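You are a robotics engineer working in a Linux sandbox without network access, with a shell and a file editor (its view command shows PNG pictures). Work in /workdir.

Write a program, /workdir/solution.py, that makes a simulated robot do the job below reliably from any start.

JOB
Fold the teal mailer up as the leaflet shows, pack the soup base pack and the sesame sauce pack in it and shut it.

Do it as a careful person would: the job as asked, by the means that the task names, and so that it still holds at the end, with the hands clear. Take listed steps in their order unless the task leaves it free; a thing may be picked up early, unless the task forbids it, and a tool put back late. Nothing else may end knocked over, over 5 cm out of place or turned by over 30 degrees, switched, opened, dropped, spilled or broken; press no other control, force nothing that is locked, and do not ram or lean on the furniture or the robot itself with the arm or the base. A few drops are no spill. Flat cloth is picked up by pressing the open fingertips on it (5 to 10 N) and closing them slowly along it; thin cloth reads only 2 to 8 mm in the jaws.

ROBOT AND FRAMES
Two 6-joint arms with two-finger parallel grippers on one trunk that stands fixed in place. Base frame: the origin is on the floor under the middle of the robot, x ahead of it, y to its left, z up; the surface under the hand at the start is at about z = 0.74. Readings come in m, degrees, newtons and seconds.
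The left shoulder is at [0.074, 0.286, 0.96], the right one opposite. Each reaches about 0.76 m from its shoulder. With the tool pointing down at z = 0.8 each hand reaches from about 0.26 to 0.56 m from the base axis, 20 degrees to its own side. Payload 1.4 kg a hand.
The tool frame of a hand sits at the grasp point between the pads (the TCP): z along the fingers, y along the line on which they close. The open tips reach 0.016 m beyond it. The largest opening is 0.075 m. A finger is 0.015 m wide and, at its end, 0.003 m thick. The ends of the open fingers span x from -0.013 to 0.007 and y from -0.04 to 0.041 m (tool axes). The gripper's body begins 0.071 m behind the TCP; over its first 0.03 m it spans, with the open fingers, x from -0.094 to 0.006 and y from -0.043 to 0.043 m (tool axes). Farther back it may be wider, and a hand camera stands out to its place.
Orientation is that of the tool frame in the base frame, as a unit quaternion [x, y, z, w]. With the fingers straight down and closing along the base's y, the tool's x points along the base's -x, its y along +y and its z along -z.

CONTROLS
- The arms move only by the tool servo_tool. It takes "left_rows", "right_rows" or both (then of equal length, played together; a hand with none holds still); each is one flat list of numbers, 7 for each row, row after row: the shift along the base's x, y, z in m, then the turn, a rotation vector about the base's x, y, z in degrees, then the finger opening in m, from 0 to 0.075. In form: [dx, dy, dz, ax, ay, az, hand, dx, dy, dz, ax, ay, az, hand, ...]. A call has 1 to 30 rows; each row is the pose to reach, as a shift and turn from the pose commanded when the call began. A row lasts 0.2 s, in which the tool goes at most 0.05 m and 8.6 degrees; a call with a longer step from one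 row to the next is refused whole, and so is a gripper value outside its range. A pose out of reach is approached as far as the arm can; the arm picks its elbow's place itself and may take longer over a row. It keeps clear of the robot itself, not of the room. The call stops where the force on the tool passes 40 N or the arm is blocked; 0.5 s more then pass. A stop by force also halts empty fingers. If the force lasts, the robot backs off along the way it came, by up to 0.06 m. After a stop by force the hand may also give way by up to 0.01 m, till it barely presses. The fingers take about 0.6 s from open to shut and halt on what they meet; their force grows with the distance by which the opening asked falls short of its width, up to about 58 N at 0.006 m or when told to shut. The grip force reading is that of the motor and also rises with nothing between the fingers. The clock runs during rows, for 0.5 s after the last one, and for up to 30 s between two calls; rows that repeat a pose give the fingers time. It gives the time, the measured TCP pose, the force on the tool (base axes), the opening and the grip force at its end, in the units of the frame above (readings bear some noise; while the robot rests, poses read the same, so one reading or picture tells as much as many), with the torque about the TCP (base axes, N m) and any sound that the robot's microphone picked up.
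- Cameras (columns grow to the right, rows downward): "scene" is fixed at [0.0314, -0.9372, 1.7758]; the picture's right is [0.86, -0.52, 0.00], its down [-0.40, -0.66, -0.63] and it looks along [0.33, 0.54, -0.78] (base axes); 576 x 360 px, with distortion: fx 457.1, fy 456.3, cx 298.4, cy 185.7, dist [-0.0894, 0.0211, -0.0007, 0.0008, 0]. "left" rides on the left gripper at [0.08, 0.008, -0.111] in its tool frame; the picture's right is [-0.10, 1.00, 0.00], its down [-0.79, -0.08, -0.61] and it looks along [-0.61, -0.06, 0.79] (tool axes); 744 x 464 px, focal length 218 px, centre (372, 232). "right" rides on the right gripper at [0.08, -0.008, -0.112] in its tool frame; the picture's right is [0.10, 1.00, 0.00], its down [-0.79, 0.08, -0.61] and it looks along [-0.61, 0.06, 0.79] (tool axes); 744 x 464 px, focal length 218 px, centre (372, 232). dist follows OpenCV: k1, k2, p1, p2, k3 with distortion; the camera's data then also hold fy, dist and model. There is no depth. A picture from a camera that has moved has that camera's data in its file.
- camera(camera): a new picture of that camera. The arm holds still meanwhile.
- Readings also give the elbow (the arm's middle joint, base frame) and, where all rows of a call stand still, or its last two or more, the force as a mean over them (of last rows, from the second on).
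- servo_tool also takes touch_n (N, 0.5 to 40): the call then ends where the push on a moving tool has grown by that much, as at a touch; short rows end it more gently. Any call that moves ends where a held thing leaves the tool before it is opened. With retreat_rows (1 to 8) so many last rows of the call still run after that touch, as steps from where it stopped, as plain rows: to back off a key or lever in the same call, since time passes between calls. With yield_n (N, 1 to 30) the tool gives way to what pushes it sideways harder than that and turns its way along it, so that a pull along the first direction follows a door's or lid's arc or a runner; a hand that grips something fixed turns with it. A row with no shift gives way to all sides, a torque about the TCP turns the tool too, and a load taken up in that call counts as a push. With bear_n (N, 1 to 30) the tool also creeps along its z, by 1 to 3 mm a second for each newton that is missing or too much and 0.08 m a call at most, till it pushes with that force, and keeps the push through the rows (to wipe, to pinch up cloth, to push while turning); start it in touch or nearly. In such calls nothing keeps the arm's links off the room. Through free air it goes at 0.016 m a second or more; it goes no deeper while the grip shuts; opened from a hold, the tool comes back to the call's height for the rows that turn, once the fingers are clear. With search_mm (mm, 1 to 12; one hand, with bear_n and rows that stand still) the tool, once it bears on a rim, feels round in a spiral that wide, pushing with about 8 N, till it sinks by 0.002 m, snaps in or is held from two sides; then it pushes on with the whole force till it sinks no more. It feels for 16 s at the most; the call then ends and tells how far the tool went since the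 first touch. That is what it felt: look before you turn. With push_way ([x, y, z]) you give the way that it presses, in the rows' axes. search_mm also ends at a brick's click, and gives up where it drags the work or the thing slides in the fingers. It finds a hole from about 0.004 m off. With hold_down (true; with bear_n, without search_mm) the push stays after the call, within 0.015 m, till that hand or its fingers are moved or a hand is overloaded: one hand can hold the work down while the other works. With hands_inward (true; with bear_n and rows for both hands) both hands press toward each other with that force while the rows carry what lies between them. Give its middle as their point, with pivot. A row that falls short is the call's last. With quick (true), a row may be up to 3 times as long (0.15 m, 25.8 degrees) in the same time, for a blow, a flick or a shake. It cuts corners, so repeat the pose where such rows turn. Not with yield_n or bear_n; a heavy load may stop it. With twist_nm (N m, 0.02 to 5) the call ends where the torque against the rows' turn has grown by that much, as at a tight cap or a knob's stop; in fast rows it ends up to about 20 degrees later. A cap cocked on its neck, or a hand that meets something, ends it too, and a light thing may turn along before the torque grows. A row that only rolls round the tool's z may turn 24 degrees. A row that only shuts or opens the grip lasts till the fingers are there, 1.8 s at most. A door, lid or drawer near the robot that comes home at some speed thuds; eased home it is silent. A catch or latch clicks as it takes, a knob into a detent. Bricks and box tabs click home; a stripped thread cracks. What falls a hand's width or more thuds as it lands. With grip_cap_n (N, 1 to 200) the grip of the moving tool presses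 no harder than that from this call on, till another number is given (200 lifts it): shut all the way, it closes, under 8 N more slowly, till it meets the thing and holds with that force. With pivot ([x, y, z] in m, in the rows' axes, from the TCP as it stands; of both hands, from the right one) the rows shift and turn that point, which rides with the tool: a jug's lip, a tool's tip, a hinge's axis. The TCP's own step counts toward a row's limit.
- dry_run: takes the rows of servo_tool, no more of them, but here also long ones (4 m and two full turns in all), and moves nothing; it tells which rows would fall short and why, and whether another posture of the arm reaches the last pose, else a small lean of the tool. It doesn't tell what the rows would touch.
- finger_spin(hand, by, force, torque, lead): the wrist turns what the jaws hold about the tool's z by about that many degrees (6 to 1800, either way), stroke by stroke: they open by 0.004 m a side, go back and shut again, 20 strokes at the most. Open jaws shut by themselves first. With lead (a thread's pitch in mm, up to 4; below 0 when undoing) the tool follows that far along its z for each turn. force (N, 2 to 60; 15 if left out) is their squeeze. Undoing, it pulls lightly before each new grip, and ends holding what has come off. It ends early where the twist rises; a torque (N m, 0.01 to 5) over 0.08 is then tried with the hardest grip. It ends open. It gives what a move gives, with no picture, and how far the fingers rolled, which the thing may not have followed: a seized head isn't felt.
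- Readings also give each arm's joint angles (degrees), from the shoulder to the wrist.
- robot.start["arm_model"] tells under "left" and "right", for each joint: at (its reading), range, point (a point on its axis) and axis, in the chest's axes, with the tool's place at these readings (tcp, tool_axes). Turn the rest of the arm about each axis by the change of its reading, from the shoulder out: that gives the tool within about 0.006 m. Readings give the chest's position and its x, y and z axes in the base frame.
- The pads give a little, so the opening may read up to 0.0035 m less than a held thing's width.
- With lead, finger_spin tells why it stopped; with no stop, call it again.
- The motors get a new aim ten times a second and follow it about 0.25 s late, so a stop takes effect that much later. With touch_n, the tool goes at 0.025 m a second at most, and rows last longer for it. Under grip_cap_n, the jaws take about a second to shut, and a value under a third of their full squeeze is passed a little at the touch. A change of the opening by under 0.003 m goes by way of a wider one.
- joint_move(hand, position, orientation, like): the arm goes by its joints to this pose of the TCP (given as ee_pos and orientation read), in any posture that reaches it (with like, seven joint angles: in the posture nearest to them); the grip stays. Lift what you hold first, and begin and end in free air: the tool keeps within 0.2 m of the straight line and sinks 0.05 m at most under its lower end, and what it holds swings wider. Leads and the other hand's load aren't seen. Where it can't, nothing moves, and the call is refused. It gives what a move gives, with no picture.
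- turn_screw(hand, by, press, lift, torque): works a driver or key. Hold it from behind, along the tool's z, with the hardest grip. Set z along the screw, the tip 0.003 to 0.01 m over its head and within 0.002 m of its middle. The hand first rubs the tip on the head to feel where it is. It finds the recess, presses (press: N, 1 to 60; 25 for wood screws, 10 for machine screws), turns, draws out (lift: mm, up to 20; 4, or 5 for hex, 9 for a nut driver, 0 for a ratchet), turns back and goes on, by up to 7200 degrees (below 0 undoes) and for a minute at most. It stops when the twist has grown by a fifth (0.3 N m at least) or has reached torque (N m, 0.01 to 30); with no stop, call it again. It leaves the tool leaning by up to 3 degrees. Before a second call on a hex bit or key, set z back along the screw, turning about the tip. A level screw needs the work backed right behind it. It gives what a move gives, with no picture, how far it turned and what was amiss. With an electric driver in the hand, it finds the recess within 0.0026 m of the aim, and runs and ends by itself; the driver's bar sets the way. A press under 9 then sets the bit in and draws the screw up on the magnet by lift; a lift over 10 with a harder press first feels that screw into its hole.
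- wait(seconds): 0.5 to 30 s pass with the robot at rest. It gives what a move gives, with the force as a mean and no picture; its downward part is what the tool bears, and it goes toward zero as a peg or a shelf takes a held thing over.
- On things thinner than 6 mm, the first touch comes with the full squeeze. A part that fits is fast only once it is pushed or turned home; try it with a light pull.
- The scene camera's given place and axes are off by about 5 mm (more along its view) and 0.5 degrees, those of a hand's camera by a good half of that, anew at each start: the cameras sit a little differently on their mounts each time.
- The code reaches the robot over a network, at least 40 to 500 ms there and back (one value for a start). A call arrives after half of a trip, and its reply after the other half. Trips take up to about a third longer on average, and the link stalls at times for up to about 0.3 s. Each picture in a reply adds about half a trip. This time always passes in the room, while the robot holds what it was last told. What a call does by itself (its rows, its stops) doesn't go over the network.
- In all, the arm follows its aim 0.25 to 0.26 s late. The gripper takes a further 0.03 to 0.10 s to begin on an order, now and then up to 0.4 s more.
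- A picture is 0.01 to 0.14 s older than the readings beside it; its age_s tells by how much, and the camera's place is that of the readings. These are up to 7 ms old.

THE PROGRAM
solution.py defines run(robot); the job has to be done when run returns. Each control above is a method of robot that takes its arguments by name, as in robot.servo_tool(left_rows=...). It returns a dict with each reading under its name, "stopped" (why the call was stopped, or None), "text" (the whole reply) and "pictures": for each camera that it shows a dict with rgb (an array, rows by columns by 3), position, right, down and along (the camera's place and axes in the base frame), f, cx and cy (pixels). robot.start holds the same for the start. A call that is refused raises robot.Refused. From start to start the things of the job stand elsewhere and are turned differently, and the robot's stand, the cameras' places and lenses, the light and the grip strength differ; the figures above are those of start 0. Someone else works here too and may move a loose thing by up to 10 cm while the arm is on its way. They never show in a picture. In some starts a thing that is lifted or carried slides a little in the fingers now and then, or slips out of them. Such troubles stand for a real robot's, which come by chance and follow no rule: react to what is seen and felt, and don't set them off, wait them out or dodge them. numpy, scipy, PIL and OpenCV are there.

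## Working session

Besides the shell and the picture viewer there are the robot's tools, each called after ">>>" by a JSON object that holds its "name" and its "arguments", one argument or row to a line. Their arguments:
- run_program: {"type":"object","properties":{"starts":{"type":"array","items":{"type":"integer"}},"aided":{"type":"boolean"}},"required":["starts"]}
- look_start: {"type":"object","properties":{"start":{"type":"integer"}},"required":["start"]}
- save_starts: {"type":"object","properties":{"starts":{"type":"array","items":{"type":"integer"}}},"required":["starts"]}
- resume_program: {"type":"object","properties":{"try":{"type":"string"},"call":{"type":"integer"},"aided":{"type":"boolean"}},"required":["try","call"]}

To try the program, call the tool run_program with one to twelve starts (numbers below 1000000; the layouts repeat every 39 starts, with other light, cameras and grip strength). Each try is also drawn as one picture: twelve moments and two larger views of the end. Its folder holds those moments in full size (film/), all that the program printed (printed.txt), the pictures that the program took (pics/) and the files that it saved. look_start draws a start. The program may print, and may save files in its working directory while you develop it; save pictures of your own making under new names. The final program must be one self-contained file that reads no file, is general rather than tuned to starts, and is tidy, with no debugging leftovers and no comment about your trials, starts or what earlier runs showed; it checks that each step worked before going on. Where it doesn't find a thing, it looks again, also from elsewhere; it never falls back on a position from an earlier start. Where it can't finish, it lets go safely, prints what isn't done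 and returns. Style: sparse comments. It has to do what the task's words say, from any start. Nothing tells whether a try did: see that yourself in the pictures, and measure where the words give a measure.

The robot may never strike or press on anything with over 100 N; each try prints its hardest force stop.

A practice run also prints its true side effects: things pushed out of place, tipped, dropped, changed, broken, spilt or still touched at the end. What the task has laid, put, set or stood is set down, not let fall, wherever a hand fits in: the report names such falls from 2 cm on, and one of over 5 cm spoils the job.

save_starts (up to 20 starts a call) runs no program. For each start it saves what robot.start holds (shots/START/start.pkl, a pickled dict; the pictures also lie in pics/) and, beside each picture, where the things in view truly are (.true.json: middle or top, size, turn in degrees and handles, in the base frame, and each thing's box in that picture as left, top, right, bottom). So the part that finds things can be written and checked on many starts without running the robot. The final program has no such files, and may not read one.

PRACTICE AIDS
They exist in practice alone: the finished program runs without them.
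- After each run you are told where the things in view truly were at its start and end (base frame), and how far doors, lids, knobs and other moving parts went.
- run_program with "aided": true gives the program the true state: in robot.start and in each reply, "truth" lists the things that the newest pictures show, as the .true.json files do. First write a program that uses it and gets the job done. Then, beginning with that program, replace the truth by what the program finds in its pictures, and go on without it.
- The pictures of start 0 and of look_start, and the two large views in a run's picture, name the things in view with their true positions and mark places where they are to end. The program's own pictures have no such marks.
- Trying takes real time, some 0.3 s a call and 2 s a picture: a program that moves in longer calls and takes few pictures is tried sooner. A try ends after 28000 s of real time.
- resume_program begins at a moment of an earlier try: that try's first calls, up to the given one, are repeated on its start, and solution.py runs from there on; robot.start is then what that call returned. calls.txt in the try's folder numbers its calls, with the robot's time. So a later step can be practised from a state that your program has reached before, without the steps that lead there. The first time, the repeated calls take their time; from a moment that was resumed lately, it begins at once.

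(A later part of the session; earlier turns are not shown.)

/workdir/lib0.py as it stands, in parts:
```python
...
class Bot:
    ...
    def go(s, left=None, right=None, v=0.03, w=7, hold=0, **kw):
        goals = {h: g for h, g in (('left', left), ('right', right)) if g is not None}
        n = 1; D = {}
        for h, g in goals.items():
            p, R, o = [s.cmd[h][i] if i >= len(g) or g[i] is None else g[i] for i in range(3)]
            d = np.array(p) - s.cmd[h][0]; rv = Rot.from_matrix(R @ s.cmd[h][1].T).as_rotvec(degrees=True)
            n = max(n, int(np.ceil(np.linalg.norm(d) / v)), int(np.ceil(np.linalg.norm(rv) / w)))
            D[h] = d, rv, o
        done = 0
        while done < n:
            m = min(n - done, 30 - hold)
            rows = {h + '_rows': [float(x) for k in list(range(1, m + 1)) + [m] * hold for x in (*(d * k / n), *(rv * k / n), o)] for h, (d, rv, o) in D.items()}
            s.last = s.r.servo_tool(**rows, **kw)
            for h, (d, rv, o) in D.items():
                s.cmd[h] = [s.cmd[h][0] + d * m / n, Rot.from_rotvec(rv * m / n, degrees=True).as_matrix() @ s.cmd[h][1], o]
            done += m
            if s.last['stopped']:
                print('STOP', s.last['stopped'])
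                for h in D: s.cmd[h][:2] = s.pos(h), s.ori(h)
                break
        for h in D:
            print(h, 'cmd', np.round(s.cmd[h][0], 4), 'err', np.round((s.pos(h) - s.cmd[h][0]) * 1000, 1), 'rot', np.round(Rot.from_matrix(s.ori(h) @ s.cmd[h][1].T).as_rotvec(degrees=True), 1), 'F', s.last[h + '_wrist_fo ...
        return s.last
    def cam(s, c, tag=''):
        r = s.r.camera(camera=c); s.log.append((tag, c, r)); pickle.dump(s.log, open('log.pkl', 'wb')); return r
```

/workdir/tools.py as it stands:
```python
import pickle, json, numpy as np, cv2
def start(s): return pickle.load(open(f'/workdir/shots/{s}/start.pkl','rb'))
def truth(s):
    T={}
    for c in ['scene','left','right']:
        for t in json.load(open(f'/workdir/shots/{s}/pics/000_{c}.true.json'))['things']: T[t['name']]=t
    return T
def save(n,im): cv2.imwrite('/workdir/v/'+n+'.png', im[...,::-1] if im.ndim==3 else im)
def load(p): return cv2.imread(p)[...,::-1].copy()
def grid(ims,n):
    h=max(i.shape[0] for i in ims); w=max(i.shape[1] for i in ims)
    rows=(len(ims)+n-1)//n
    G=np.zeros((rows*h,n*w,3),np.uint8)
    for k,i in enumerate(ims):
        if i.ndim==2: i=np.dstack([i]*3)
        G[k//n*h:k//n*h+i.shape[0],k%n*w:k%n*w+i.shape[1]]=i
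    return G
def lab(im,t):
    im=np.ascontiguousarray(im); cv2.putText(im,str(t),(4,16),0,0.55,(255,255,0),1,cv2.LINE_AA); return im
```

>>> {"name": "run_program", "arguments": {
  "starts": [38],
  "aided": true
}}

```text
start 38: the program ran to its end; ended at 27 s after 27 calls; force stops 0; side effects: none; picture: runs/003_start38/film.png
truly, at the start (base frame, m): teal mailer middle [0.376, -0.141, 0.741], turned -92.0 degrees; soup base pack middle [0.367, 0.159, 0.748], turned 19.0 degrees; teal mailer inside top [0.38, -0.141, 0.743], turned -92.0 degrees; sesame sauce pack middle [0.517, 0.159, 0.748], turned 48.0 degrees; teal mailer right front ear middle [0.292, -0.245, 0.741], turned to -0.0 degrees (shut 90.0, open 0.0); teal mailer right outer wall middle [0.371, -0.259, 0.741], turned to -0.0 degrees (shut 90.0, open 0.0); teal mailer front wall middle [0.295, -0.137, 0.741], turned to 0.0 degrees (shut 90.0, open 0.0); teal mailer right wall top middle [0.37, -0.291, 0.741], turned to -0.0 degrees (shut 90.0, open 0.0); teal mailer right inner wall middle [0.368, -0.323, 0.741], turned to -0.0 degrees (shut 90.0, open 0.0); teal mailer right back ear middle [0.451, -0.251, 0.741], turned to 0.0 degrees (shut 90.0, open 0.0); teal mailer back wall middle [0.457, -0.144, 0.741], turned to -0.0 degrees (shut 90.0, open 0.0); teal mailer left front ear middle [0.301, -0.03, 0.741], turned to -0.0 degrees (shut 90.0, open 0.0); teal mailer left outer wall middle [0.381, -0.023, 0.741], turned to -0.0 degrees (shut 90.0, open 0.0); teal mailer right lid wing middle [0.532, -0.246, 0.741], turned to 0.0 degrees (shut 90.0, open 0.0); teal mailer left back ear middle [0.46, -0.036, 0.741], turned to 0.0 degrees (shut 90.0, open 0.0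); teal mailer lid middle [0.536, -0.147, 0.741], turned to -0.0 degrees (shut 90.0, open 0.0)
truly, at the end (base frame, m): teal mailer middle [0.376, -0.141, 0.741], turned -92.0 degrees; soup base pack middle [0.367, 0.159, 0.748], turned 19.0 degrees; teal mailer inside top [0.38, -0.141, 0.743], turned -92.0 degrees; sesame sauce pack middle [0.517, 0.159, 0.748], turned 48.0 degrees; teal mailer front wall middle [0.295, -0.137, 0.741], turned to 0.0 degrees (shut 90.0, open 0.0); teal mailer right front ear middle [0.292, -0.245, 0.741], turned to -0.0 degrees (shut 90.0, open 0.0); teal mailer right outer wall middle [0.371, -0.259, 0.741], turned to -0.0 degrees (shut 90.0, open 0.0); teal mailer right wall top middle [0.37, -0.291, 0.741], turned to -0.0 degrees (shut 90.0, open 0.0); teal mailer left front ear middle [0.301, -0.03, 0.741], turned to -0.0 degrees (shut 90.0, open 0.0); teal mailer left inner wall middle [0.383, 0.042, 0.741], turned to -0.0 degrees (shut 90.0, open 0.0); teal mailer right inner wall middle [0.368, -0.323, 0.741], turned to -0.0 degrees (shut 90.0, open 0.0); teal mailer left wall top middle [0.382, 0.01, 0.741], turned to -0.0 degrees (shut 90.0, open 0.0); teal mailer left outer wall middle [0.381, -0.023, 0.741], turned to -0.0 degrees (shut 90.0, open 0.0); teal mailer back wall middle [0.457, -0.144, 0.741], turned to -0.0 degrees (shut 90.0, open 0.0); teal mailer right back ear middle [0.451, -0.251, 0.741], turned to 0.0 degrees (shut 90.0, open 0.0); teal mailer left back ear middle [0.46, -0.036, 0.741], turned to 0.0 degrees (shut 90.0, open 0.0)
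truly, parts that move: teal mailer right front ear turns from 90 (shut) to 0 (open) degrees: -0 at the start, -0 to -0 on the way, -0 at the end; teal mailer right outer wall turns from 90 (shut) to 0 (open) degrees: -0 at the start, -0 to -0 on the way, -0 at the end; teal mailer front wall turns from 90 (shut) to 0 (open) degrees: 0 at the start, 0 to 0 on the way, 0 at the end; teal mailer right wall top turns from 90 (shut) to 0 (open) degrees: -0 at the start, -0 to -0 on the way, -0 at the end; teal mailer right inner wall turns from 90 (shut) to 0 (open) degrees: -0 at the start, -0 to -0 on the way, -0 at the end; teal mailer right back ear turns from 90 (shut) to 0 (open) degrees: 0 at the start, 0 to 0 on the way, 0 at the end; teal mailer back wall turns from 90 (shut) to 0 (open) degrees: -0 at the start, -0 to -0 on the way, -0 at the end; teal mailer left front ear turns from 90 (shut) to 0 (open) degrees: -0 at the start, -0 to -0 on the way, -0 at the end
hut_open': [90.0, 0.0]}, {'name': 'teal mailer left outer wall', 'centre': [0.381, -0.023, 0.741], 'moves': 'turns', 'axis': [1.0, -0.04, 0.0], 'pivot': [0.379, -0.052, 0.741], 'now': -0.0, 'shut_open': [90.0, 0.0]}, {'name': 'teal mailer left front ear', 'centre': [0.301, -0.03, 0.741], 'handles': [[0.305, -0.013, 0.741]], 'moves': 'turns', 'axis': [1.0, -0.04, 0.0], 'pivot': [0.297, -0.052, 0.741], 'now': -0.0, 'shut_open': [90.0, 0.0]}]
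taken dict_keys(['stopped', 'text', 'taken', 'truth', 'pictures'])
right cmd [ 0.52 -0.17  0.88] err [-125.7  -31.5   46.9] rot [  0.1 -16.1  -0.3] F [-1.7, -0.1, -0.9] q [13.2, 41.1, 0.0, 64.8, 87.6, 86.7, 13.0] o 0.075
right cmd [ 0.66 -0.14  0.96] err [-124.   -32.1   46.6] rot [  0.3 -15.8  -0. ] F [-1.1, 0.5, -0.4] q [18.7, 15.1, 0.0, 93.5, 22.2, 104.2, 12.3] o 0.075
right cmd [ 0.7  -0.1   0.99] err [-123.   -33.2   50.1] rot [  0.2 -16.1   0.1] F [-9.0, -3.9, -4.2] q [21.8, 27.2, 0.0, 69.1, 34.5, 106.5, 14.2] o 0.075
right cmd [ 0.69 -0.24  0.99] err [-121.6  -31.5   44.3] rot [  0.1 -15.8  -0.1] F [4.2, 0.5, 2.0] q [4.0, 17.4, 0.0, 84.4, 27.5, 93.1, 2.7] o 0.075
left cmd [0.4  0.02 1.02] err [-8.2 26.4  3.5] rot [-0.1  0.1  0. ] F [-5.6, 2.1, -2.9] q [24.9, 13.3, 0.0, 87.4, 52.4, 45.9, -53.9] o 0.075
right cmd [ 0.4  -0.12  0.92] err [-121.5  -29.3   47.2] rot [  0.2 -16.2  -0.1] F [2.0, 0.2, 0.8] q [34.9, -6.1, 0.0, 112.4, 60.1, 99.0, 34.0] o 0.075
right cmd [ 0.4  -0.12  0.92] err [-123.2  -29.2   46.6] rot [  0.2 -16.2  -0.1] F [1.8, 0.9, 1.6] q [35.2, -6.3, 0.0, 112.8, 60.0, 99.1, 34.3] o 0.0
right cmd [ 0.4  -0.12  0.92] err [-122.8  -31.1   46.5] rot [-16.1  -3.1   0.2] F [-0.6, -1.0, 0.9] q [35.4, 0.4, 0.0, 106.2, 80.4, 104.9, 116.1] o 0.0
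right cmd [ 0.4  -0.12  0.92] err [-121.8  -31.3   46.2] rot [-15.9  -3.   -0.1] F [1.7, 1.7, 1.7] q [35.2, 0.5, 0.0, 106.1, 80.3, 104.7, 116.1] o 0.0747
right cmd [ 0.4  -0.16  0.92] err [-122.6  -30.6   46.4] rot [  0.1 -15.7  -0.2] F [1.1, 1.2, 1.0] q [26.9, -10.8, 0.0, 116.6, 60.0, 97.0, 26.2] o 0.0747
right cmd [ 0.4  -0.16  0.92] err [-123.   -30.    46.5] rot [15.8  0.2 -0.2] F [-0.2, -1.1, -0.3] q [26.3, -8.4, 0.0, 114.2, 67.1, 75.9, -62.6] o 0.0747
right cmd [ 0.4  -0.16  0.92] err [-121.9  -29.5   46.6] rot [15.9 -0.  -0.1] F [1.1, 0.8, -0.3] q [26.1, -8.4, 0.0, 114.2, 66.9, 75.7, -62.8] o 0.0
right hand would fall short: row 1 (row 1: joint 4 at its end (1 is at the shoulder); short by 0.276 m and 0.0 degrees; no clear posture reaches the last pose from here)
```

```bash
cd /workdir; ls runs/003_start38 runs/003_start38/pics runs/003_start38/film; head -c 1800 runs/003_start38/printed.txt; echo; head -c 1500 runs/003_start38/calls.txt; python3 -c "
from tools import *
L=pickle.load(open('runs/003_start38/log.pkl','rb'))
ims=[lab(r['pictures'][c]['rgb'][::-1,::-1],i) for i,(t,c,r) in enumerate(L) if c!='scene']
save('a',grid([ims[i] for i in (3,4,5,7,9,11)],2))
"
```

```text
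runs/003_start38:
calls.txt
film
film.png
log.pkl
pics
printed.txt
solution.py

runs/003_start38/film:
00_0s.png
01_5s.png
02_5s.png
03_9s.png
04_9s.png
05_14s.png
06_14s.png
07_21s.png
08_21s.png
09_26s.png
10_26s.png
11_27s.png

runs/003_start38/pics:
000_left.json
000_left.png
000_right.json
000_right.png
000_scene.json
000_scene.png
002_right.json
002_right.png
004_right.json
004_right.png
007_right.json
007_right.png
009_right.json
009_right.png
011_right.json
011_right.png
012_scene.json
012_scene.png
014_left.json
014_left.png
017_left.json
017_left.png
019_left.json
019_left.png
021_left.json
021_left.png
025_left.json
025_left.png
027_left.json
027_left.png
028_right.json
028_right.png
029_scene.json
029_scene.png
left cmd [0.3  0.3  0.95] err [-5.2 24.4  6.5] rot [-0.3 -0.1 -0.1] F [-2.8, 0.2, -1.1] q [-4.7, 2.1, 0.0, 107.8, 70.2, 90.4, -4.8] o 0.075
right cmd [ 0.42 -0.2   0.92] err [-27.6  -0.9   9. ] rot [-0.4 -6.2 -0.2] F [-2.0, 0.2, -0.5] q [13.5, 40.5, 0.0, 65.2, 87.8, 87.1, 13.4] o 0.075
time: 1.6
left_ee_pos: [0.2948, 0.3244, 0.9565]
left_orientation: [0.001, 1.0, 0.003, -0.002]
left_wrist_force: [-2.8, 0.2, -1.1]
left_ft_torque: [-0.03, -0.06, -0.03]
left_opening: 0.075
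left_finger_force: 0.0
left_joint angles: [-4.7, 2.1, 0.0, 107.8, 70.2, 90.4, -4.8]
left_elbow: [0.0899, 0.302, 1.2241]
right_ee_pos: [0.3924, -0.2009, 0.929]
right_orientation: [0.002, 0.993, -0.003, -0.12]
right_wrist_force: [-2.0, 0.2, -0.5]
right_ft_torque: [-0.02, 0.0, 0.01]
right_opening: 0.075
right_finger_force: 0.0
right_joint angles: [13.5, 40.5, 0.0, 65.2, 87.8, 87.1, 13.4]
right_elbow: [0.2459, -0.255, 1.161]
right hand out of reach, approached as far as the arm can: row 5 (row 5: joint 4 at its end (1 is at the shoulder); short by 0.013 m and 3.0 degrees)
left joints allow a turn about the tool's z of: [120.0, -130.0]
right joints allow a turn about the tool's z of: [100.0, -130.0]
chest position: [0.0001, -0.0, 0.9599]
chest axes: [[1.0, 0.0, 0.0], [0.0, 1.0, 0.0], [0.0, 0.0, 1.0]] dict_keys(['stopped', 'text', 'time', 'left_ee_pos', 'left_orientation', 'left_wrist_force', 'left_ft_torque', 'left_opening', 'left_finger_force', 'left_joint angles', 'left_elbow', 'right_ee_pos', 'right_orientation', 'right_wrist_force', 'right_ft_torque', 'right_opening', 'right_finger_force', 'right_joint angles', 'right_elbow', 'right hand out of reach, approached as far as the arm can', "left joints allow a turn about the tool's z of", "right joints allow a turn about the tool's z of", 'chest position', 'c
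1 1.6 s servo_tool
2 1.7 s camera
3 2.6 s servo_tool
4 2.6 s camera
5 5.3 s servo_tool
6 5.4 s camera
7 6.7 s servo_tool
8 6.8 s camera
9 8.5 s servo_tool
10 8.6 s camera
11 8.7 s camera
12 12.5 s servo_tool
13 12.6 s camera
14 13.8 s servo_tool
15 13.9 s camera
16 17.0 s servo_tool
17 17.1 s camera
18 18.3 s servo_tool
19 18.4 s camera
20 21.4 s servo_tool
21 24.6 s servo_tool
22 24.7 s camera
23 26.0 s servo_tool
24 26.1 s camera
25 26.2 s camera
26 26.4 s camera
27 26.5 s dry_run
```

View /workdir/v/a.png

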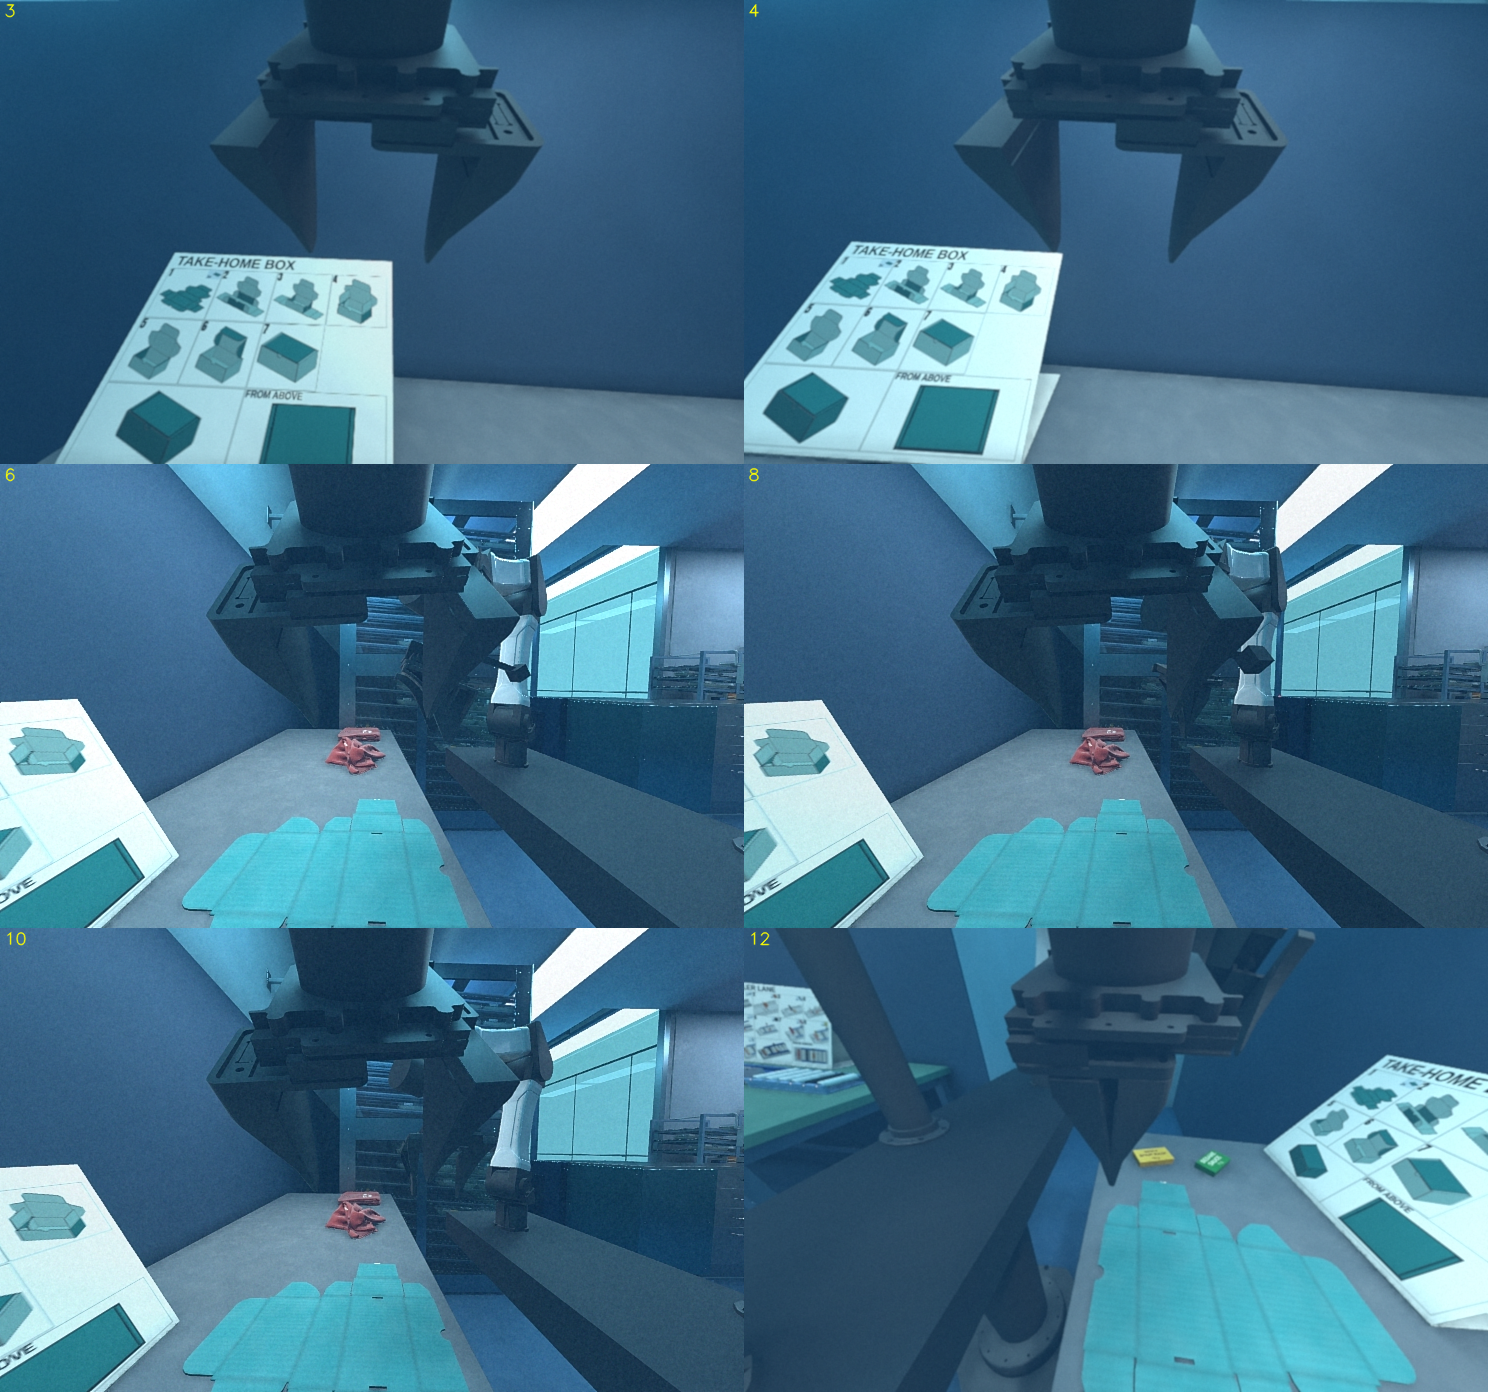

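```bash
cd /workdir; cat > kin.py <<'E'
import numpy as np
from scipy.spatial.transform import Rotation as Rot
DOWN = np.diag([-1.0, 1.0, -1.0])
def rot(axis, deg):
    a = np.eye(3)['xyz'.index(axis)] if isinstance(axis, str) else np.asarray(axis, float) / np.linalg.norm(axis)
    return Rot.from_rotvec(a * np.radians(deg)).as_matrix()
SIDE = {'left': 1, 'right': -1}
LIM = np.array([[-148, 173], [-88, 118], [2, 175], [-88, 88], [2, 178], [-118, 118]], float)
UPPER, FORE, BEND = 0.264, np.hypot(0.245, 0.06), np.degrees(np.arctan2(0.06, 0.245))
def ik(h, p, R):
    s = SIDE[h]
    w = np.asarray(p) - R @ [0.044, 0, 0.1663] - [0.06, 0.3 * s, 0.96]
    az = np.degrees(np.arctan2(w[1], w[0]))
    M = rot('z', -az) @ R @ DOWN
    pitch, side, roll = Rot.from_matrix(M).as_euler('YXZ', degrees=True)
    r = np.hypot(w[0], w[1]) - 0.02 + 0.074 * np.sin(np.radians(pitch))
    z = w[2] + 0.074 * np.cos(np.radians(pitch))
    c = (r * r + z * z - UPPER ** 2 - FORE ** 2) / (2 * UPPER * FORE)
    if abs(c) > 1: return None
    e = np.arccos(c)
    sh = np.degrees(np.arctan2(r, z) - np.arctan2(FORE * np.sin(e), UPPER + FORE * c))
    el = np.degrees(e) + BEND
    return np.array([-s * az, sh, el, 180 + pitch - sh - el, 90 + side, -roll if s < 0 else roll])
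def margin(h, p, R):
    q = ik(h, p, R)
    return -99 if q is None else min((q - LIM[:, 0]).min(), (LIM[:, 1] - q).min(), q[2] - BEND - 10)
E
python3 -c "
from kin import *
from tools import *
for s in (0,3,8,14):
  d=start(s)
  for h in SIDE:
    print(h,d[h+'_joint angles'],np.round(ik(h,d[h+'_ee_pos'],Rot.from_quat(d[h+'_orientation']).as_matrix()),1))
print(ik('left',np.array([0.4,0.02,1.02])+[-.0082,.0264,.0035],rot('z',-90)@rot('y',-50)@DOWN),[24.9, 13.3, 0.0, 87.4, 52.4, 45.9, -53.9])
print(ik('right',np.array([0.4,-0.16,.92])+[-.123,-.030,.0465],rot('x',15.8)@rot('z',90)@DOWN),[26.3, -8.4, 0.0, 114.2, 67.1, 75.9, -62.6])
for z in (0.755,0.81,0.87,0.92):
  print('z',z)
  for r in (0.15,0.2,0.3,0.4,0.45,0.5,0.55,0.6,0.65,0.7):
    ok=[t for t in range(-60,91,2) if margin('right',[0.06+r,-0.3,z],rot('y',-t)@DOWN)>0]
    print('  r',r,'fwd tilt',(ok[0],ok[-1]) if ok else None,end='')
  print()
"
```

```text
left [44.5, 17.9, 0.0, 89.9, 72.0, 90.1, 44.4] [44.5 17.8 90.  72.  90.1 44.4]
right [9.6, 5.5, 0.0, 87.8, 86.7, 89.7, 9.7] [ 9.6  5.4 87.8 86.7 90.3  9.8]
left [-30.8, 5.2, 0.0, 96.5, 77.8, 90.2, -30.8] [-30.9   5.2  96.5  77.8  90.1 -30.9]
right [-38.1, 23.9, 0.0, 81.8, 74.0, 90.6, -38.1] [-38.1  23.9  81.8  74.   89.4 -38. ]
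left [10.1, 5.7, 0.0, 105.4, 69.7, 89.6, 10.1] [ 10.1   5.7 105.3  69.8  89.6  10.1]
right [-23.2, 25.7, 0.0, 80.0, 73.8, 90.6, -23.1] [-23.2  25.6  80.1  73.7  89.4 -23.1]
left [21.9, 22.1, 0.0, 84.7, 73.4, 89.8, 21.9] [21.9 22.1 84.6 73.4 89.7 21.9]
right [30.8, 15.1, 0.0, 88.0, 76.7, 89.7, 30.7] [30.8 15.1 88.1 76.6 90.3 30.8]
[ 24.96716712  13.32843744  87.40542594  52.56201179  46.01600133
 -54.08189796] [24.9, 13.3, 0.0, 87.4, 52.4, 45.9, -53.9]
[ 26.25952028  -8.56012652 114.39639171  67.0275909  104.1334219
 -62.85470843] [26.3, -8.4, 0.0, 114.2, 67.1, 75.9, -62.6]
z 0.755
  r 0.15 fwd tilt (-60, 22)  r 0.2 fwd tilt (-60, 32)  r 0.3 fwd tilt (-40, 56)  r 0.4 fwd tilt (-20, 68)  r 0.45 fwd tilt (-8, 72)  r 0.5 fwd tilt (4, 78)  r 0.55 fwd tilt (16, 84)  r 0.6 fwd tilt (28, 90)  r 0.65 fwd tilt (40, 90)  r 0.7 fwd tilt (54, 90)
z 0.81
  r 0.15 fwd tilt (-60, 32)  r 0.2 fwd tilt (-58, 40)  r 0.3 fwd tilt (-36, 62)  r 0.4 fwd tilt (-18, 74)  r 0.45 fwd tilt (-8, 78)  r 0.5 fwd tilt (6, 82)  r 0.55 fwd tilt (18, 88)  r 0.6 fwd tilt (28, 90)  r 0.65 fwd tilt (40, 90)  r 0.7 fwd tilt (54, 90)
z 0.87
  r 0.15 fwd tilt (-60, 50)  r 0.2 fwd tilt (-48, 54)  r 0.3 fwd tilt (-28, 66)  r 0.4 fwd tilt (-12, 80)  r 0.45 fwd tilt (-2, 84)  r 0.5 fwd tilt (8, 88)  r 0.55 fwd tilt (20, 90)  r 0.6 fwd tilt (32, 90)  r 0.65 fwd tilt (44, 90)  r 0.7 fwd tilt (56, 90)
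z 0.92
  r 0.15 fwd tilt (-44, 54)  r 0.2 fwd tilt (-34, 66)  r 0.3 fwd tilt (-20, 74)  r 0.4 fwd tilt (-6, 88)  r 0.45 fwd tilt (2, 90)  r 0.5 fwd tilt (14, 90)  r 0.55 fwd tilt (24, 90)  r 0.6 fwd tilt (36, 90)  r 0.65 fwd tilt (46, 90)  r 0.7 fwd tilt (60, 90)
```

```bash
cd /workdir; sed -i 's/90 + side, -roll/90 + s * side, -roll/' kin.py; cat >> tools.py <<'E'
def rays(c, uv):
    uv=np.asarray(uv,float).reshape(-1,1,2)
    K=np.array([[c['f'],0,c['cx']],[0,c.get('fy',c['f']),c['cy']],[0,0,1]])
    n=cv2.undistortPoints(uv,K,np.array(c.get('dist',np.zeros(5)),float)).reshape(-1,2)
    return n[:,:1]*np.array(c['right'])+n[:,1:]*np.array(c['down'])+np.array(c['along'])
def hit(c,uv,z):
    d=rays(c,uv); return np.array(c['position'])+d*((z-c['position'][2])/d[:,2:])
def tri(obs):
    A=0;b=0
    for c,uv in obs:
        d=rays(c,uv)[0]; d/=np.linalg.norm(d); M=np.eye(3)-np.outer(d,d); A=A+M; b=b+M@c['position']
    return np.linalg.solve(A,b)
def proj(c,P):
    Q=(np.asarray(P)-c['position'])@np.array([c['right'],c['down'],c['along']]).T
    x,y=Q[...,0]/Q[...,2],Q[...,1]/Q[...,2]
    if 'dist' in c:
        k1,k2,p1,p2,k3=c['dist']; r=x*x+y*y; g=1+k1*r+k2*r*r+k3*r**3
        x,y=x*g+2*p1*x*y+p2*(r+2*x*x),y*g+p1*(r+2*y*y)+2*p2*x*y
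    return np.stack([x*c['f']+c['cx'],y*c.get('fy',c['f'])+c['cy']],-1)
E
python3 -c "
from tools import *
L=pickle.load(open('runs/003_start38/log.pkl','rb'))
c3=L[3][2]['pictures']['right']; sc=start(38)['pictures']['scene']
print(tri([(c3,(743-176,463-253)),(sc,(1219-1152,1555-1440))]), tri([(c3,(743-392,463-262)),(sc,(1393-1152,1471-1440))]), hit(sc,[(1423-1152,1543-1440),(1279-1152,1631-1440)],0.745))
"
cat > e1.py <<'E'
def run(robot):
    b = Bot(robot)
    b.go(left=([0.3,0.3,0.95],))
    for y in (0.04,-0.04,-0.12,-0.2):
        b.go(right=([0.70,y-0.03,1.03], rot('z',20)@rot('y',-72)@DOWN,0.0)); b.cam('right')
    b.go(right=([0.45,-0.1,0.95], rot('y',-20)@DOWN,0.075))
    b.go(right=([0.4,-0.09,0.84], DOWN), left=([0.4,0.03,0.95], rot('z',-90)@rot('y',-45)@DOWN,0)); b.cam('left')
    b.go(right=(None,None,0)); b.cam('left')
    b.go(right=([0.4,-0.06,0.84], rot('z',-80)@DOWN,0)); b.cam('left')
    b.go(right=(None,None,0.075)); b.cam('left')
    b.go(right=([0.4,-0.14,0.84], DOWN,0.075))
    b.go(right=(None, rot('z',90)@DOWN,0.075)); b.cam('left')
    b.go(right=(None,None,0.0)); b.cam('left'); b.cam('right'); b.cam('scene')
E
python3 -c "
from kin import *
for y in (0.01,-0.07,-0.23):
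  for x,t in ((0.66,55),(0.7,65),(0.7,72),(0.74,80)): print(x,y,t,margin('right',[x,y,1.03],rot('z',20)@rot('y',-t)@DOWN))"
```

```text
[0.96860142 0.38614832 0.94770867] [ 0.85700503 -0.16008962  0.98355429] [[ 0.73107976 -0.15857047  0.745     ]
 [ 0.77602897  0.3840212   0.745     ]]
0.66 0.01 55 -99
0.7 0.01 65 -99
0.7 0.01 72 4.259833252911399
0.74 0.01 80 -99
0.66 -0.07 55 3.413781868245362
0.7 -0.07 65 11.638201522606867
0.7 -0.07 72 31.688600522822
0.74 -0.07 80 23.871318525192365
0.66 -0.23 55 30.95785855663908
0.7 -0.23 65 33.41657684578519
0.7 -0.23 72 46.48854888241539
0.74 -0.23 80 40.21937880688513
```

```bash
cd /workdir; cat > e1.py <<'E'
def run(robot):
    b = Bot(robot)
    b.go(left=([0.5,0.3,0.97],rot('y',-50)@DOWN))
    for y in (0.15,0.06,-0.03):
        b.go(left=([0.765,y,0.96], rot('z',-18)@rot('y',-85)@DOWN,0.0)); b.cam('left')
    b.go(left=([0.5,0.3,0.97],rot('y',-50)@DOWN))
    b.go(right=([0.4,-0.09,0.84], DOWN), left=([0.4,0.03,0.95], rot('z',-90)@rot('y',-45)@DOWN,0)); b.cam('left')
    b.go(right=(None,None,0)); b.cam('left')
    b.go(right=([0.4,-0.06,0.84], rot('z',-80)@DOWN,0)); b.cam('left')
    b.go(right=(None,None,0.075)); b.cam('left')
    b.go(right=([0.4,-0.14,0.84], DOWN,0.075))
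    b.go(right=(None, rot('z',90)@DOWN,0.075)); b.cam('left')
    b.go(right=(None,None,0.0)); b.cam('left'); b.cam('right'); b.cam('scene')
    b.go(left=([0.3,0.3,0.95],DOWN), right=([0.4,-0.14,0.87],DOWN,0))
    for x,y in ((0.3,-0.25),(0.4,-0.25),(0.48,-0.25),(0.28,-0.14),(0.45,-0.14)):
        b.go(right=([x,y,0.80],DOWN,0),hold=3); b.cam('right')
E
sed -i "s/^            print(h, 'cmd'/            say(h, 'cmd'/; s/^DOWN = /def say(*a): print(*a, file=open('log.txt', 'a'))\nDOWN = /" lib0.py; cat lib0.py e1.py > solution.py;python3 -c "
from kin import *
for y in (0.15,0.06,-0.03): print(margin('left',[.765,y,.96],rot('z',-18)@rot('y',-85)@DOWN))"
```

```text
38.42143404462308
24.169475318507267
-99
```

>>> {"name": "run_program", "arguments": {
  "starts": [38],
  "aided": true
}}

```text
start 38: the program ran to its end; ended at 46 s after 34 calls; force stops 0; side effects: none; picture: runs/004_start38/film.png
truly, at the start (base frame, m): teal mailer middle [0.376, -0.141, 0.741], turned -92.0 degrees; soup base pack middle [0.367, 0.159, 0.748], turned 19.0 degrees; teal mailer inside top [0.38, -0.141, 0.743], turned -92.0 degrees; sesame sauce pack middle [0.517, 0.159, 0.748], turned 48.0 degrees; teal mailer right front ear middle [0.292, -0.245, 0.741], turned to -0.0 degrees (shut 90.0, open 0.0); teal mailer right outer wall middle [0.371, -0.259, 0.741], turned to -0.0 degrees (shut 90.0, open 0.0); teal mailer front wall middle [0.295, -0.137, 0.741], turned to 0.0 degrees (shut 90.0, open 0.0); teal mailer right wall top middle [0.37, -0.291, 0.741], turned to -0.0 degrees (shut 90.0, open 0.0); teal mailer right inner wall middle [0.368, -0.323, 0.741], turned to -0.0 degrees (shut 90.0, open 0.0); teal mailer right back ear middle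 [0.451, -0.251, 0.741], turned to 0.0 degrees (shut 90.0, open 0.0); teal mailer back wall middle [0.457, -0.144, 0.741], turned to -0.0 degrees (shut 90.0, open 0.0); teal mailer left front ear middle [0.301, -0.03, 0.741], turned to -0.0 degrees (shut 90.0, open 0.0); teal mailer left outer wall middle [0.381, -0.023, 0.741], turned to -0.0 degrees (shut 90.0, open 0.0); teal mailer right lid wing middle [0.532, -0.246, 0.741], turned to 0.0 degrees (shut 90.0, open 0.0); teal mailer left back ear middle [0.46, -0.036, 0.741], turned to 0.0 degrees (shut 90.0, open 0.0); teal mailer lid middle [0.536, -0.147, 0.741], turned to -0.0 degrees (shut 90.0, open 0.0)
truly, at the end (base frame, m): teal mailer middle [0.376, -0.141, 0.741], turned -92.0 degrees; soup base pack middle [0.367, 0.159, 0.748], turned 19.0 degrees; teal mailer inside top [0.38, -0.141, 0.743], turned -92.0 degrees; sesame sauce pack middle [0.517, 0.159, 0.748], turned 48.0 degrees; teal mailer back wall middle [0.457, -0.144, 0.741], turned to -0.0 degrees (shut 90.0, open 0.0); teal mailer lid middle [0.536, -0.147, 0.741], turned to -0.0 degrees (shut 90.0, open 0.0); teal mailer left back ear middle [0.46, -0.036, 0.741], turned to 0.0 degrees (shut 90.0, open 0.0); teal mailer right back ear middle [0.451, -0.251, 0.741], turned to 0.0 degrees (shut 90.0, open 0.0); teal mailer left lid wing middle [0.54, -0.049, 0.741], turned to 0.0 degrees (shut 90.0, open 0.0); teal mailer left outer wall middle [0.381, -0.023, 0.741], turned to -0.0 degrees (shut 90.0, open 0.0); teal mailer right lid wing middle [0.532, -0.246, 0.741], turned to 0.0 degrees (shut 90.0, open 0.0); teal mailer right outer wall middle [0.371, -0.259, 0.741], turned to -0.0 degrees (shut 90.0, open 0.0); teal mailer front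 wall middle [0.295, -0.137, 0.741], turned to 0.0 degrees (shut 90.0, open 0.0); teal mailer left wall top middle [0.382, 0.01, 0.741], turned to -0.0 degrees (shut 90.0, open 0.0); teal mailer tuck flap middle [0.612, -0.15, 0.741], turned to -0.0 degrees (shut 90.0, open 0.0); teal mailer right wall top middle [0.37, -0.291, 0.741], turned to -0.0 degrees (shut 90.0, open 0.0)
truly, parts that move: teal mailer right front ear turns from 90 (shut) to 0 (open) degrees: -0 at the start, -0 to -0 on the way, -0 at the end; teal mailer right outer wall turns from 90 (shut) to 0 (open) degrees: -0 at the start, -0 to -0 on the way, -0 at the end; teal mailer front wall turns from 90 (shut) to 0 (open) degrees: 0 at the start, 0 to 0 on the way, 0 at the end; teal mailer right wall top turns from 90 (shut) to 0 (open) degrees: -0 at the start, -0 to -0 on the way, -0 at the end; teal mailer right inner wall turns from 90 (shut) to 0 (open) degrees: -0 at the start, -0 to -0 on the way, -0 at the end; teal mailer right back ear turns from 90 (shut) to 0 (open) degrees: 0 at the start, 0 to 0 on the way, 0 at the end; teal mailer back wall turns from 90 (shut) to 0 (open) degrees: -0 at the start, -0 to -0 on the way, -0 at the end; teal mailer left front ear turns from 90 (shut) to 0 (open) degrees: -0 at the start, -0 to -0 on the way, -0 at the end
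```

```bash
cd /workdir; cut -c1-110 runs/004_start38/log.txt | tail -8; python3 -c "
from tools import *
L=pickle.load(open('runs/004_start38/log.pkl','rb'))
ims=[lab(r['pictures'][c]['rgb'][::-1,::-1],i) for i,(t,c,r) in enumerate(L) if c!='scene']
save('a',grid([ims[i] for i in (0,1,3,4,5,6,7,8)],2))
"
```

```text
right cmd [ 0.4  -0.14  0.84] err [ 0.5 -0.9 -0.8] rot [-0.2  0.2  0.2] F [0.5, -1.5, -1.2] q [30.8, 33.6, 0.0
left cmd [0.3  0.3  0.95] err [-2.2 23.4 -2.6] rot [-0.3 -0.1 -0.5] F [-4.1, -1.0, -1.2] q [-4.9, 2.7, 0.0, 10
right cmd [ 0.4  -0.14  0.87] err [-0.2 -0.4 -0.7] rot [0.  0.2 0.2] F [3.5, 1.1, -0.1] q [22.6, 35.4, 0.0, 83
right cmd [ 0.3  -0.25  0.8 ] err [ 1.8  0.6 -0.6] rot [-0.1  0.1 -0. ] F [2.1, 0.7, -0.7] q [10.1, 18.8, 0.0,
right cmd [ 0.4  -0.25  0.8 ] err [1.4 0.5 1.2] rot [-0.1 -0.2 -0.1] F [-1.7, -0.3, -0.4] q [7.5, 35.6, 0.0, 9
right cmd [ 0.48 -0.25  0.8 ] err [1.7 0.3 1.7] rot [-0.1 -0.1 -0.1] F [-2.5, 0.1, 0.7] q [6.2, 52.2, 0.0, 70.
right cmd [ 0.28 -0.14  0.8 ] err [ 0.2 -0.3 -1.5] rot [-0.   0.1  0.1] F [1.6, 0.1, -0.9] q [31.1, 22.1, 0.0,
right cmd [ 0.45 -0.14  0.8 ] err [ 0.3 -0.8  3.4] rot [ 0.  -0.1 -0.1] F [-2.1, 0.5, -0.2] q [20.1, 50.6, 0.0
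```

View /workdir/v/a.png

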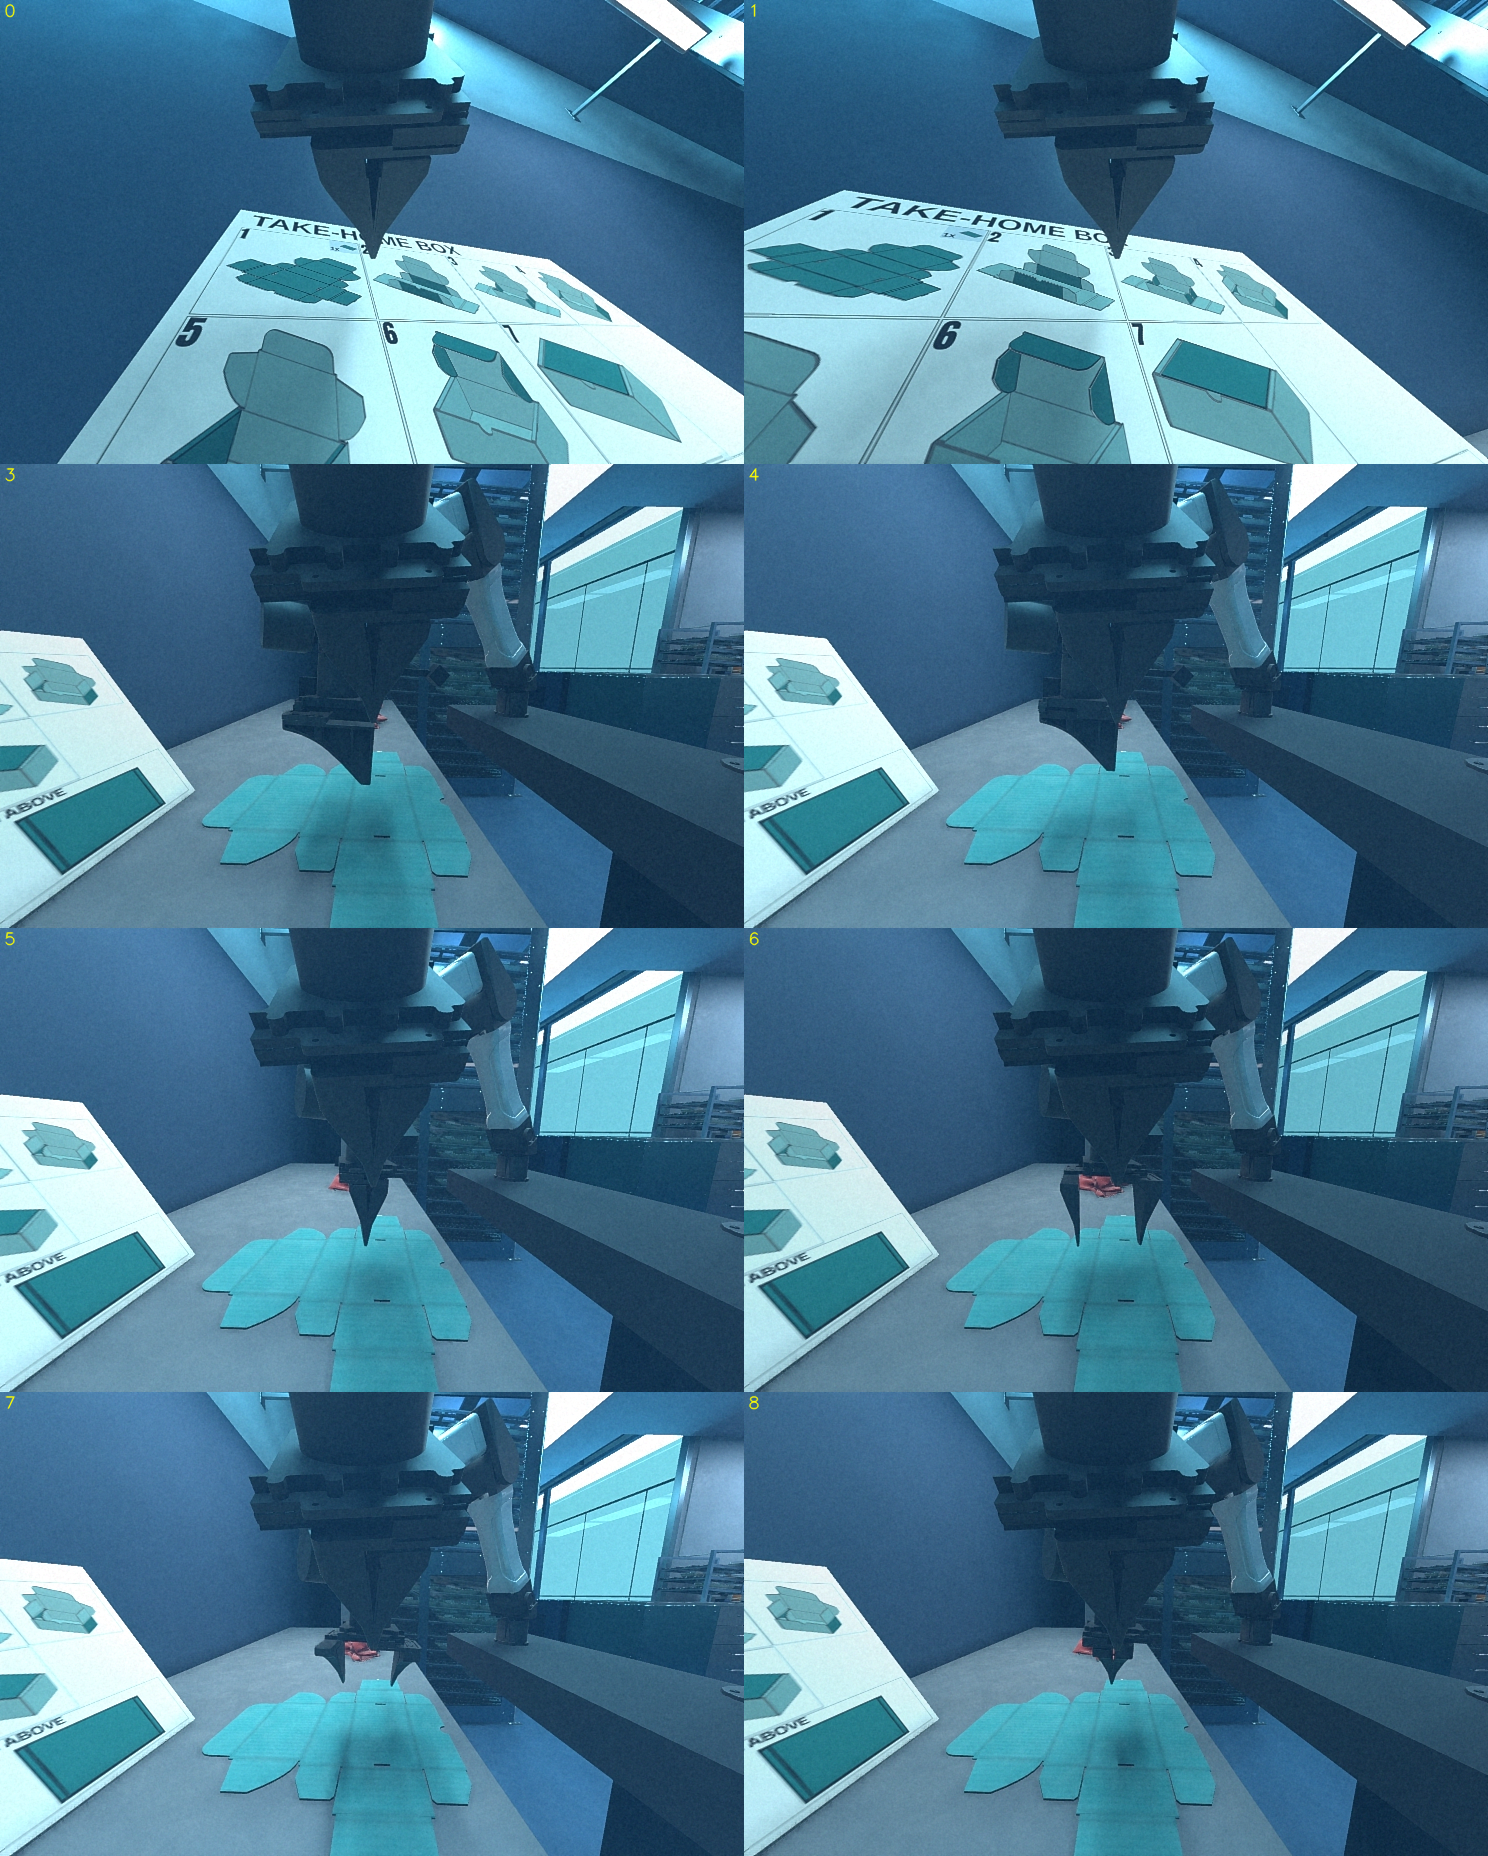

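```bash
cd /workdir; python3 -c "
from tools import *
L=pickle.load(open('runs/004_start38/log.pkl','rb'))
out=[]
for i in (1,2):
    c=L[i][2]['pictures']['left']
    u,v=np.meshgrid(np.linspace(0.25,-0.2,1300),np.linspace(1.05,0.25,620))
    P=np.array([0.731,0,0.745])+v[...,None]*np.array([0.126,0,0.239])+u[...,None]*np.array([0.0,1,0])
    uv=proj(c,P).astype(np.float32); out.append(cv2.remap(c['rgb'],uv[...,0],uv[...,1],cv2.INTER_CUBIC))
save('a',out[1])
ims=[cv2.resize(np.clip(L[i][2]['pictures']['left']['rgb'][::-1,::-1][200:340,260:440]*1.8,0,255).astype(np.uint8),None,fx=4,fy=4,interpolation=cv2.INTER_CUBIC) for i in (3,6)]
save('b',grid(ims,2))
"
```

```text
(no output)
```

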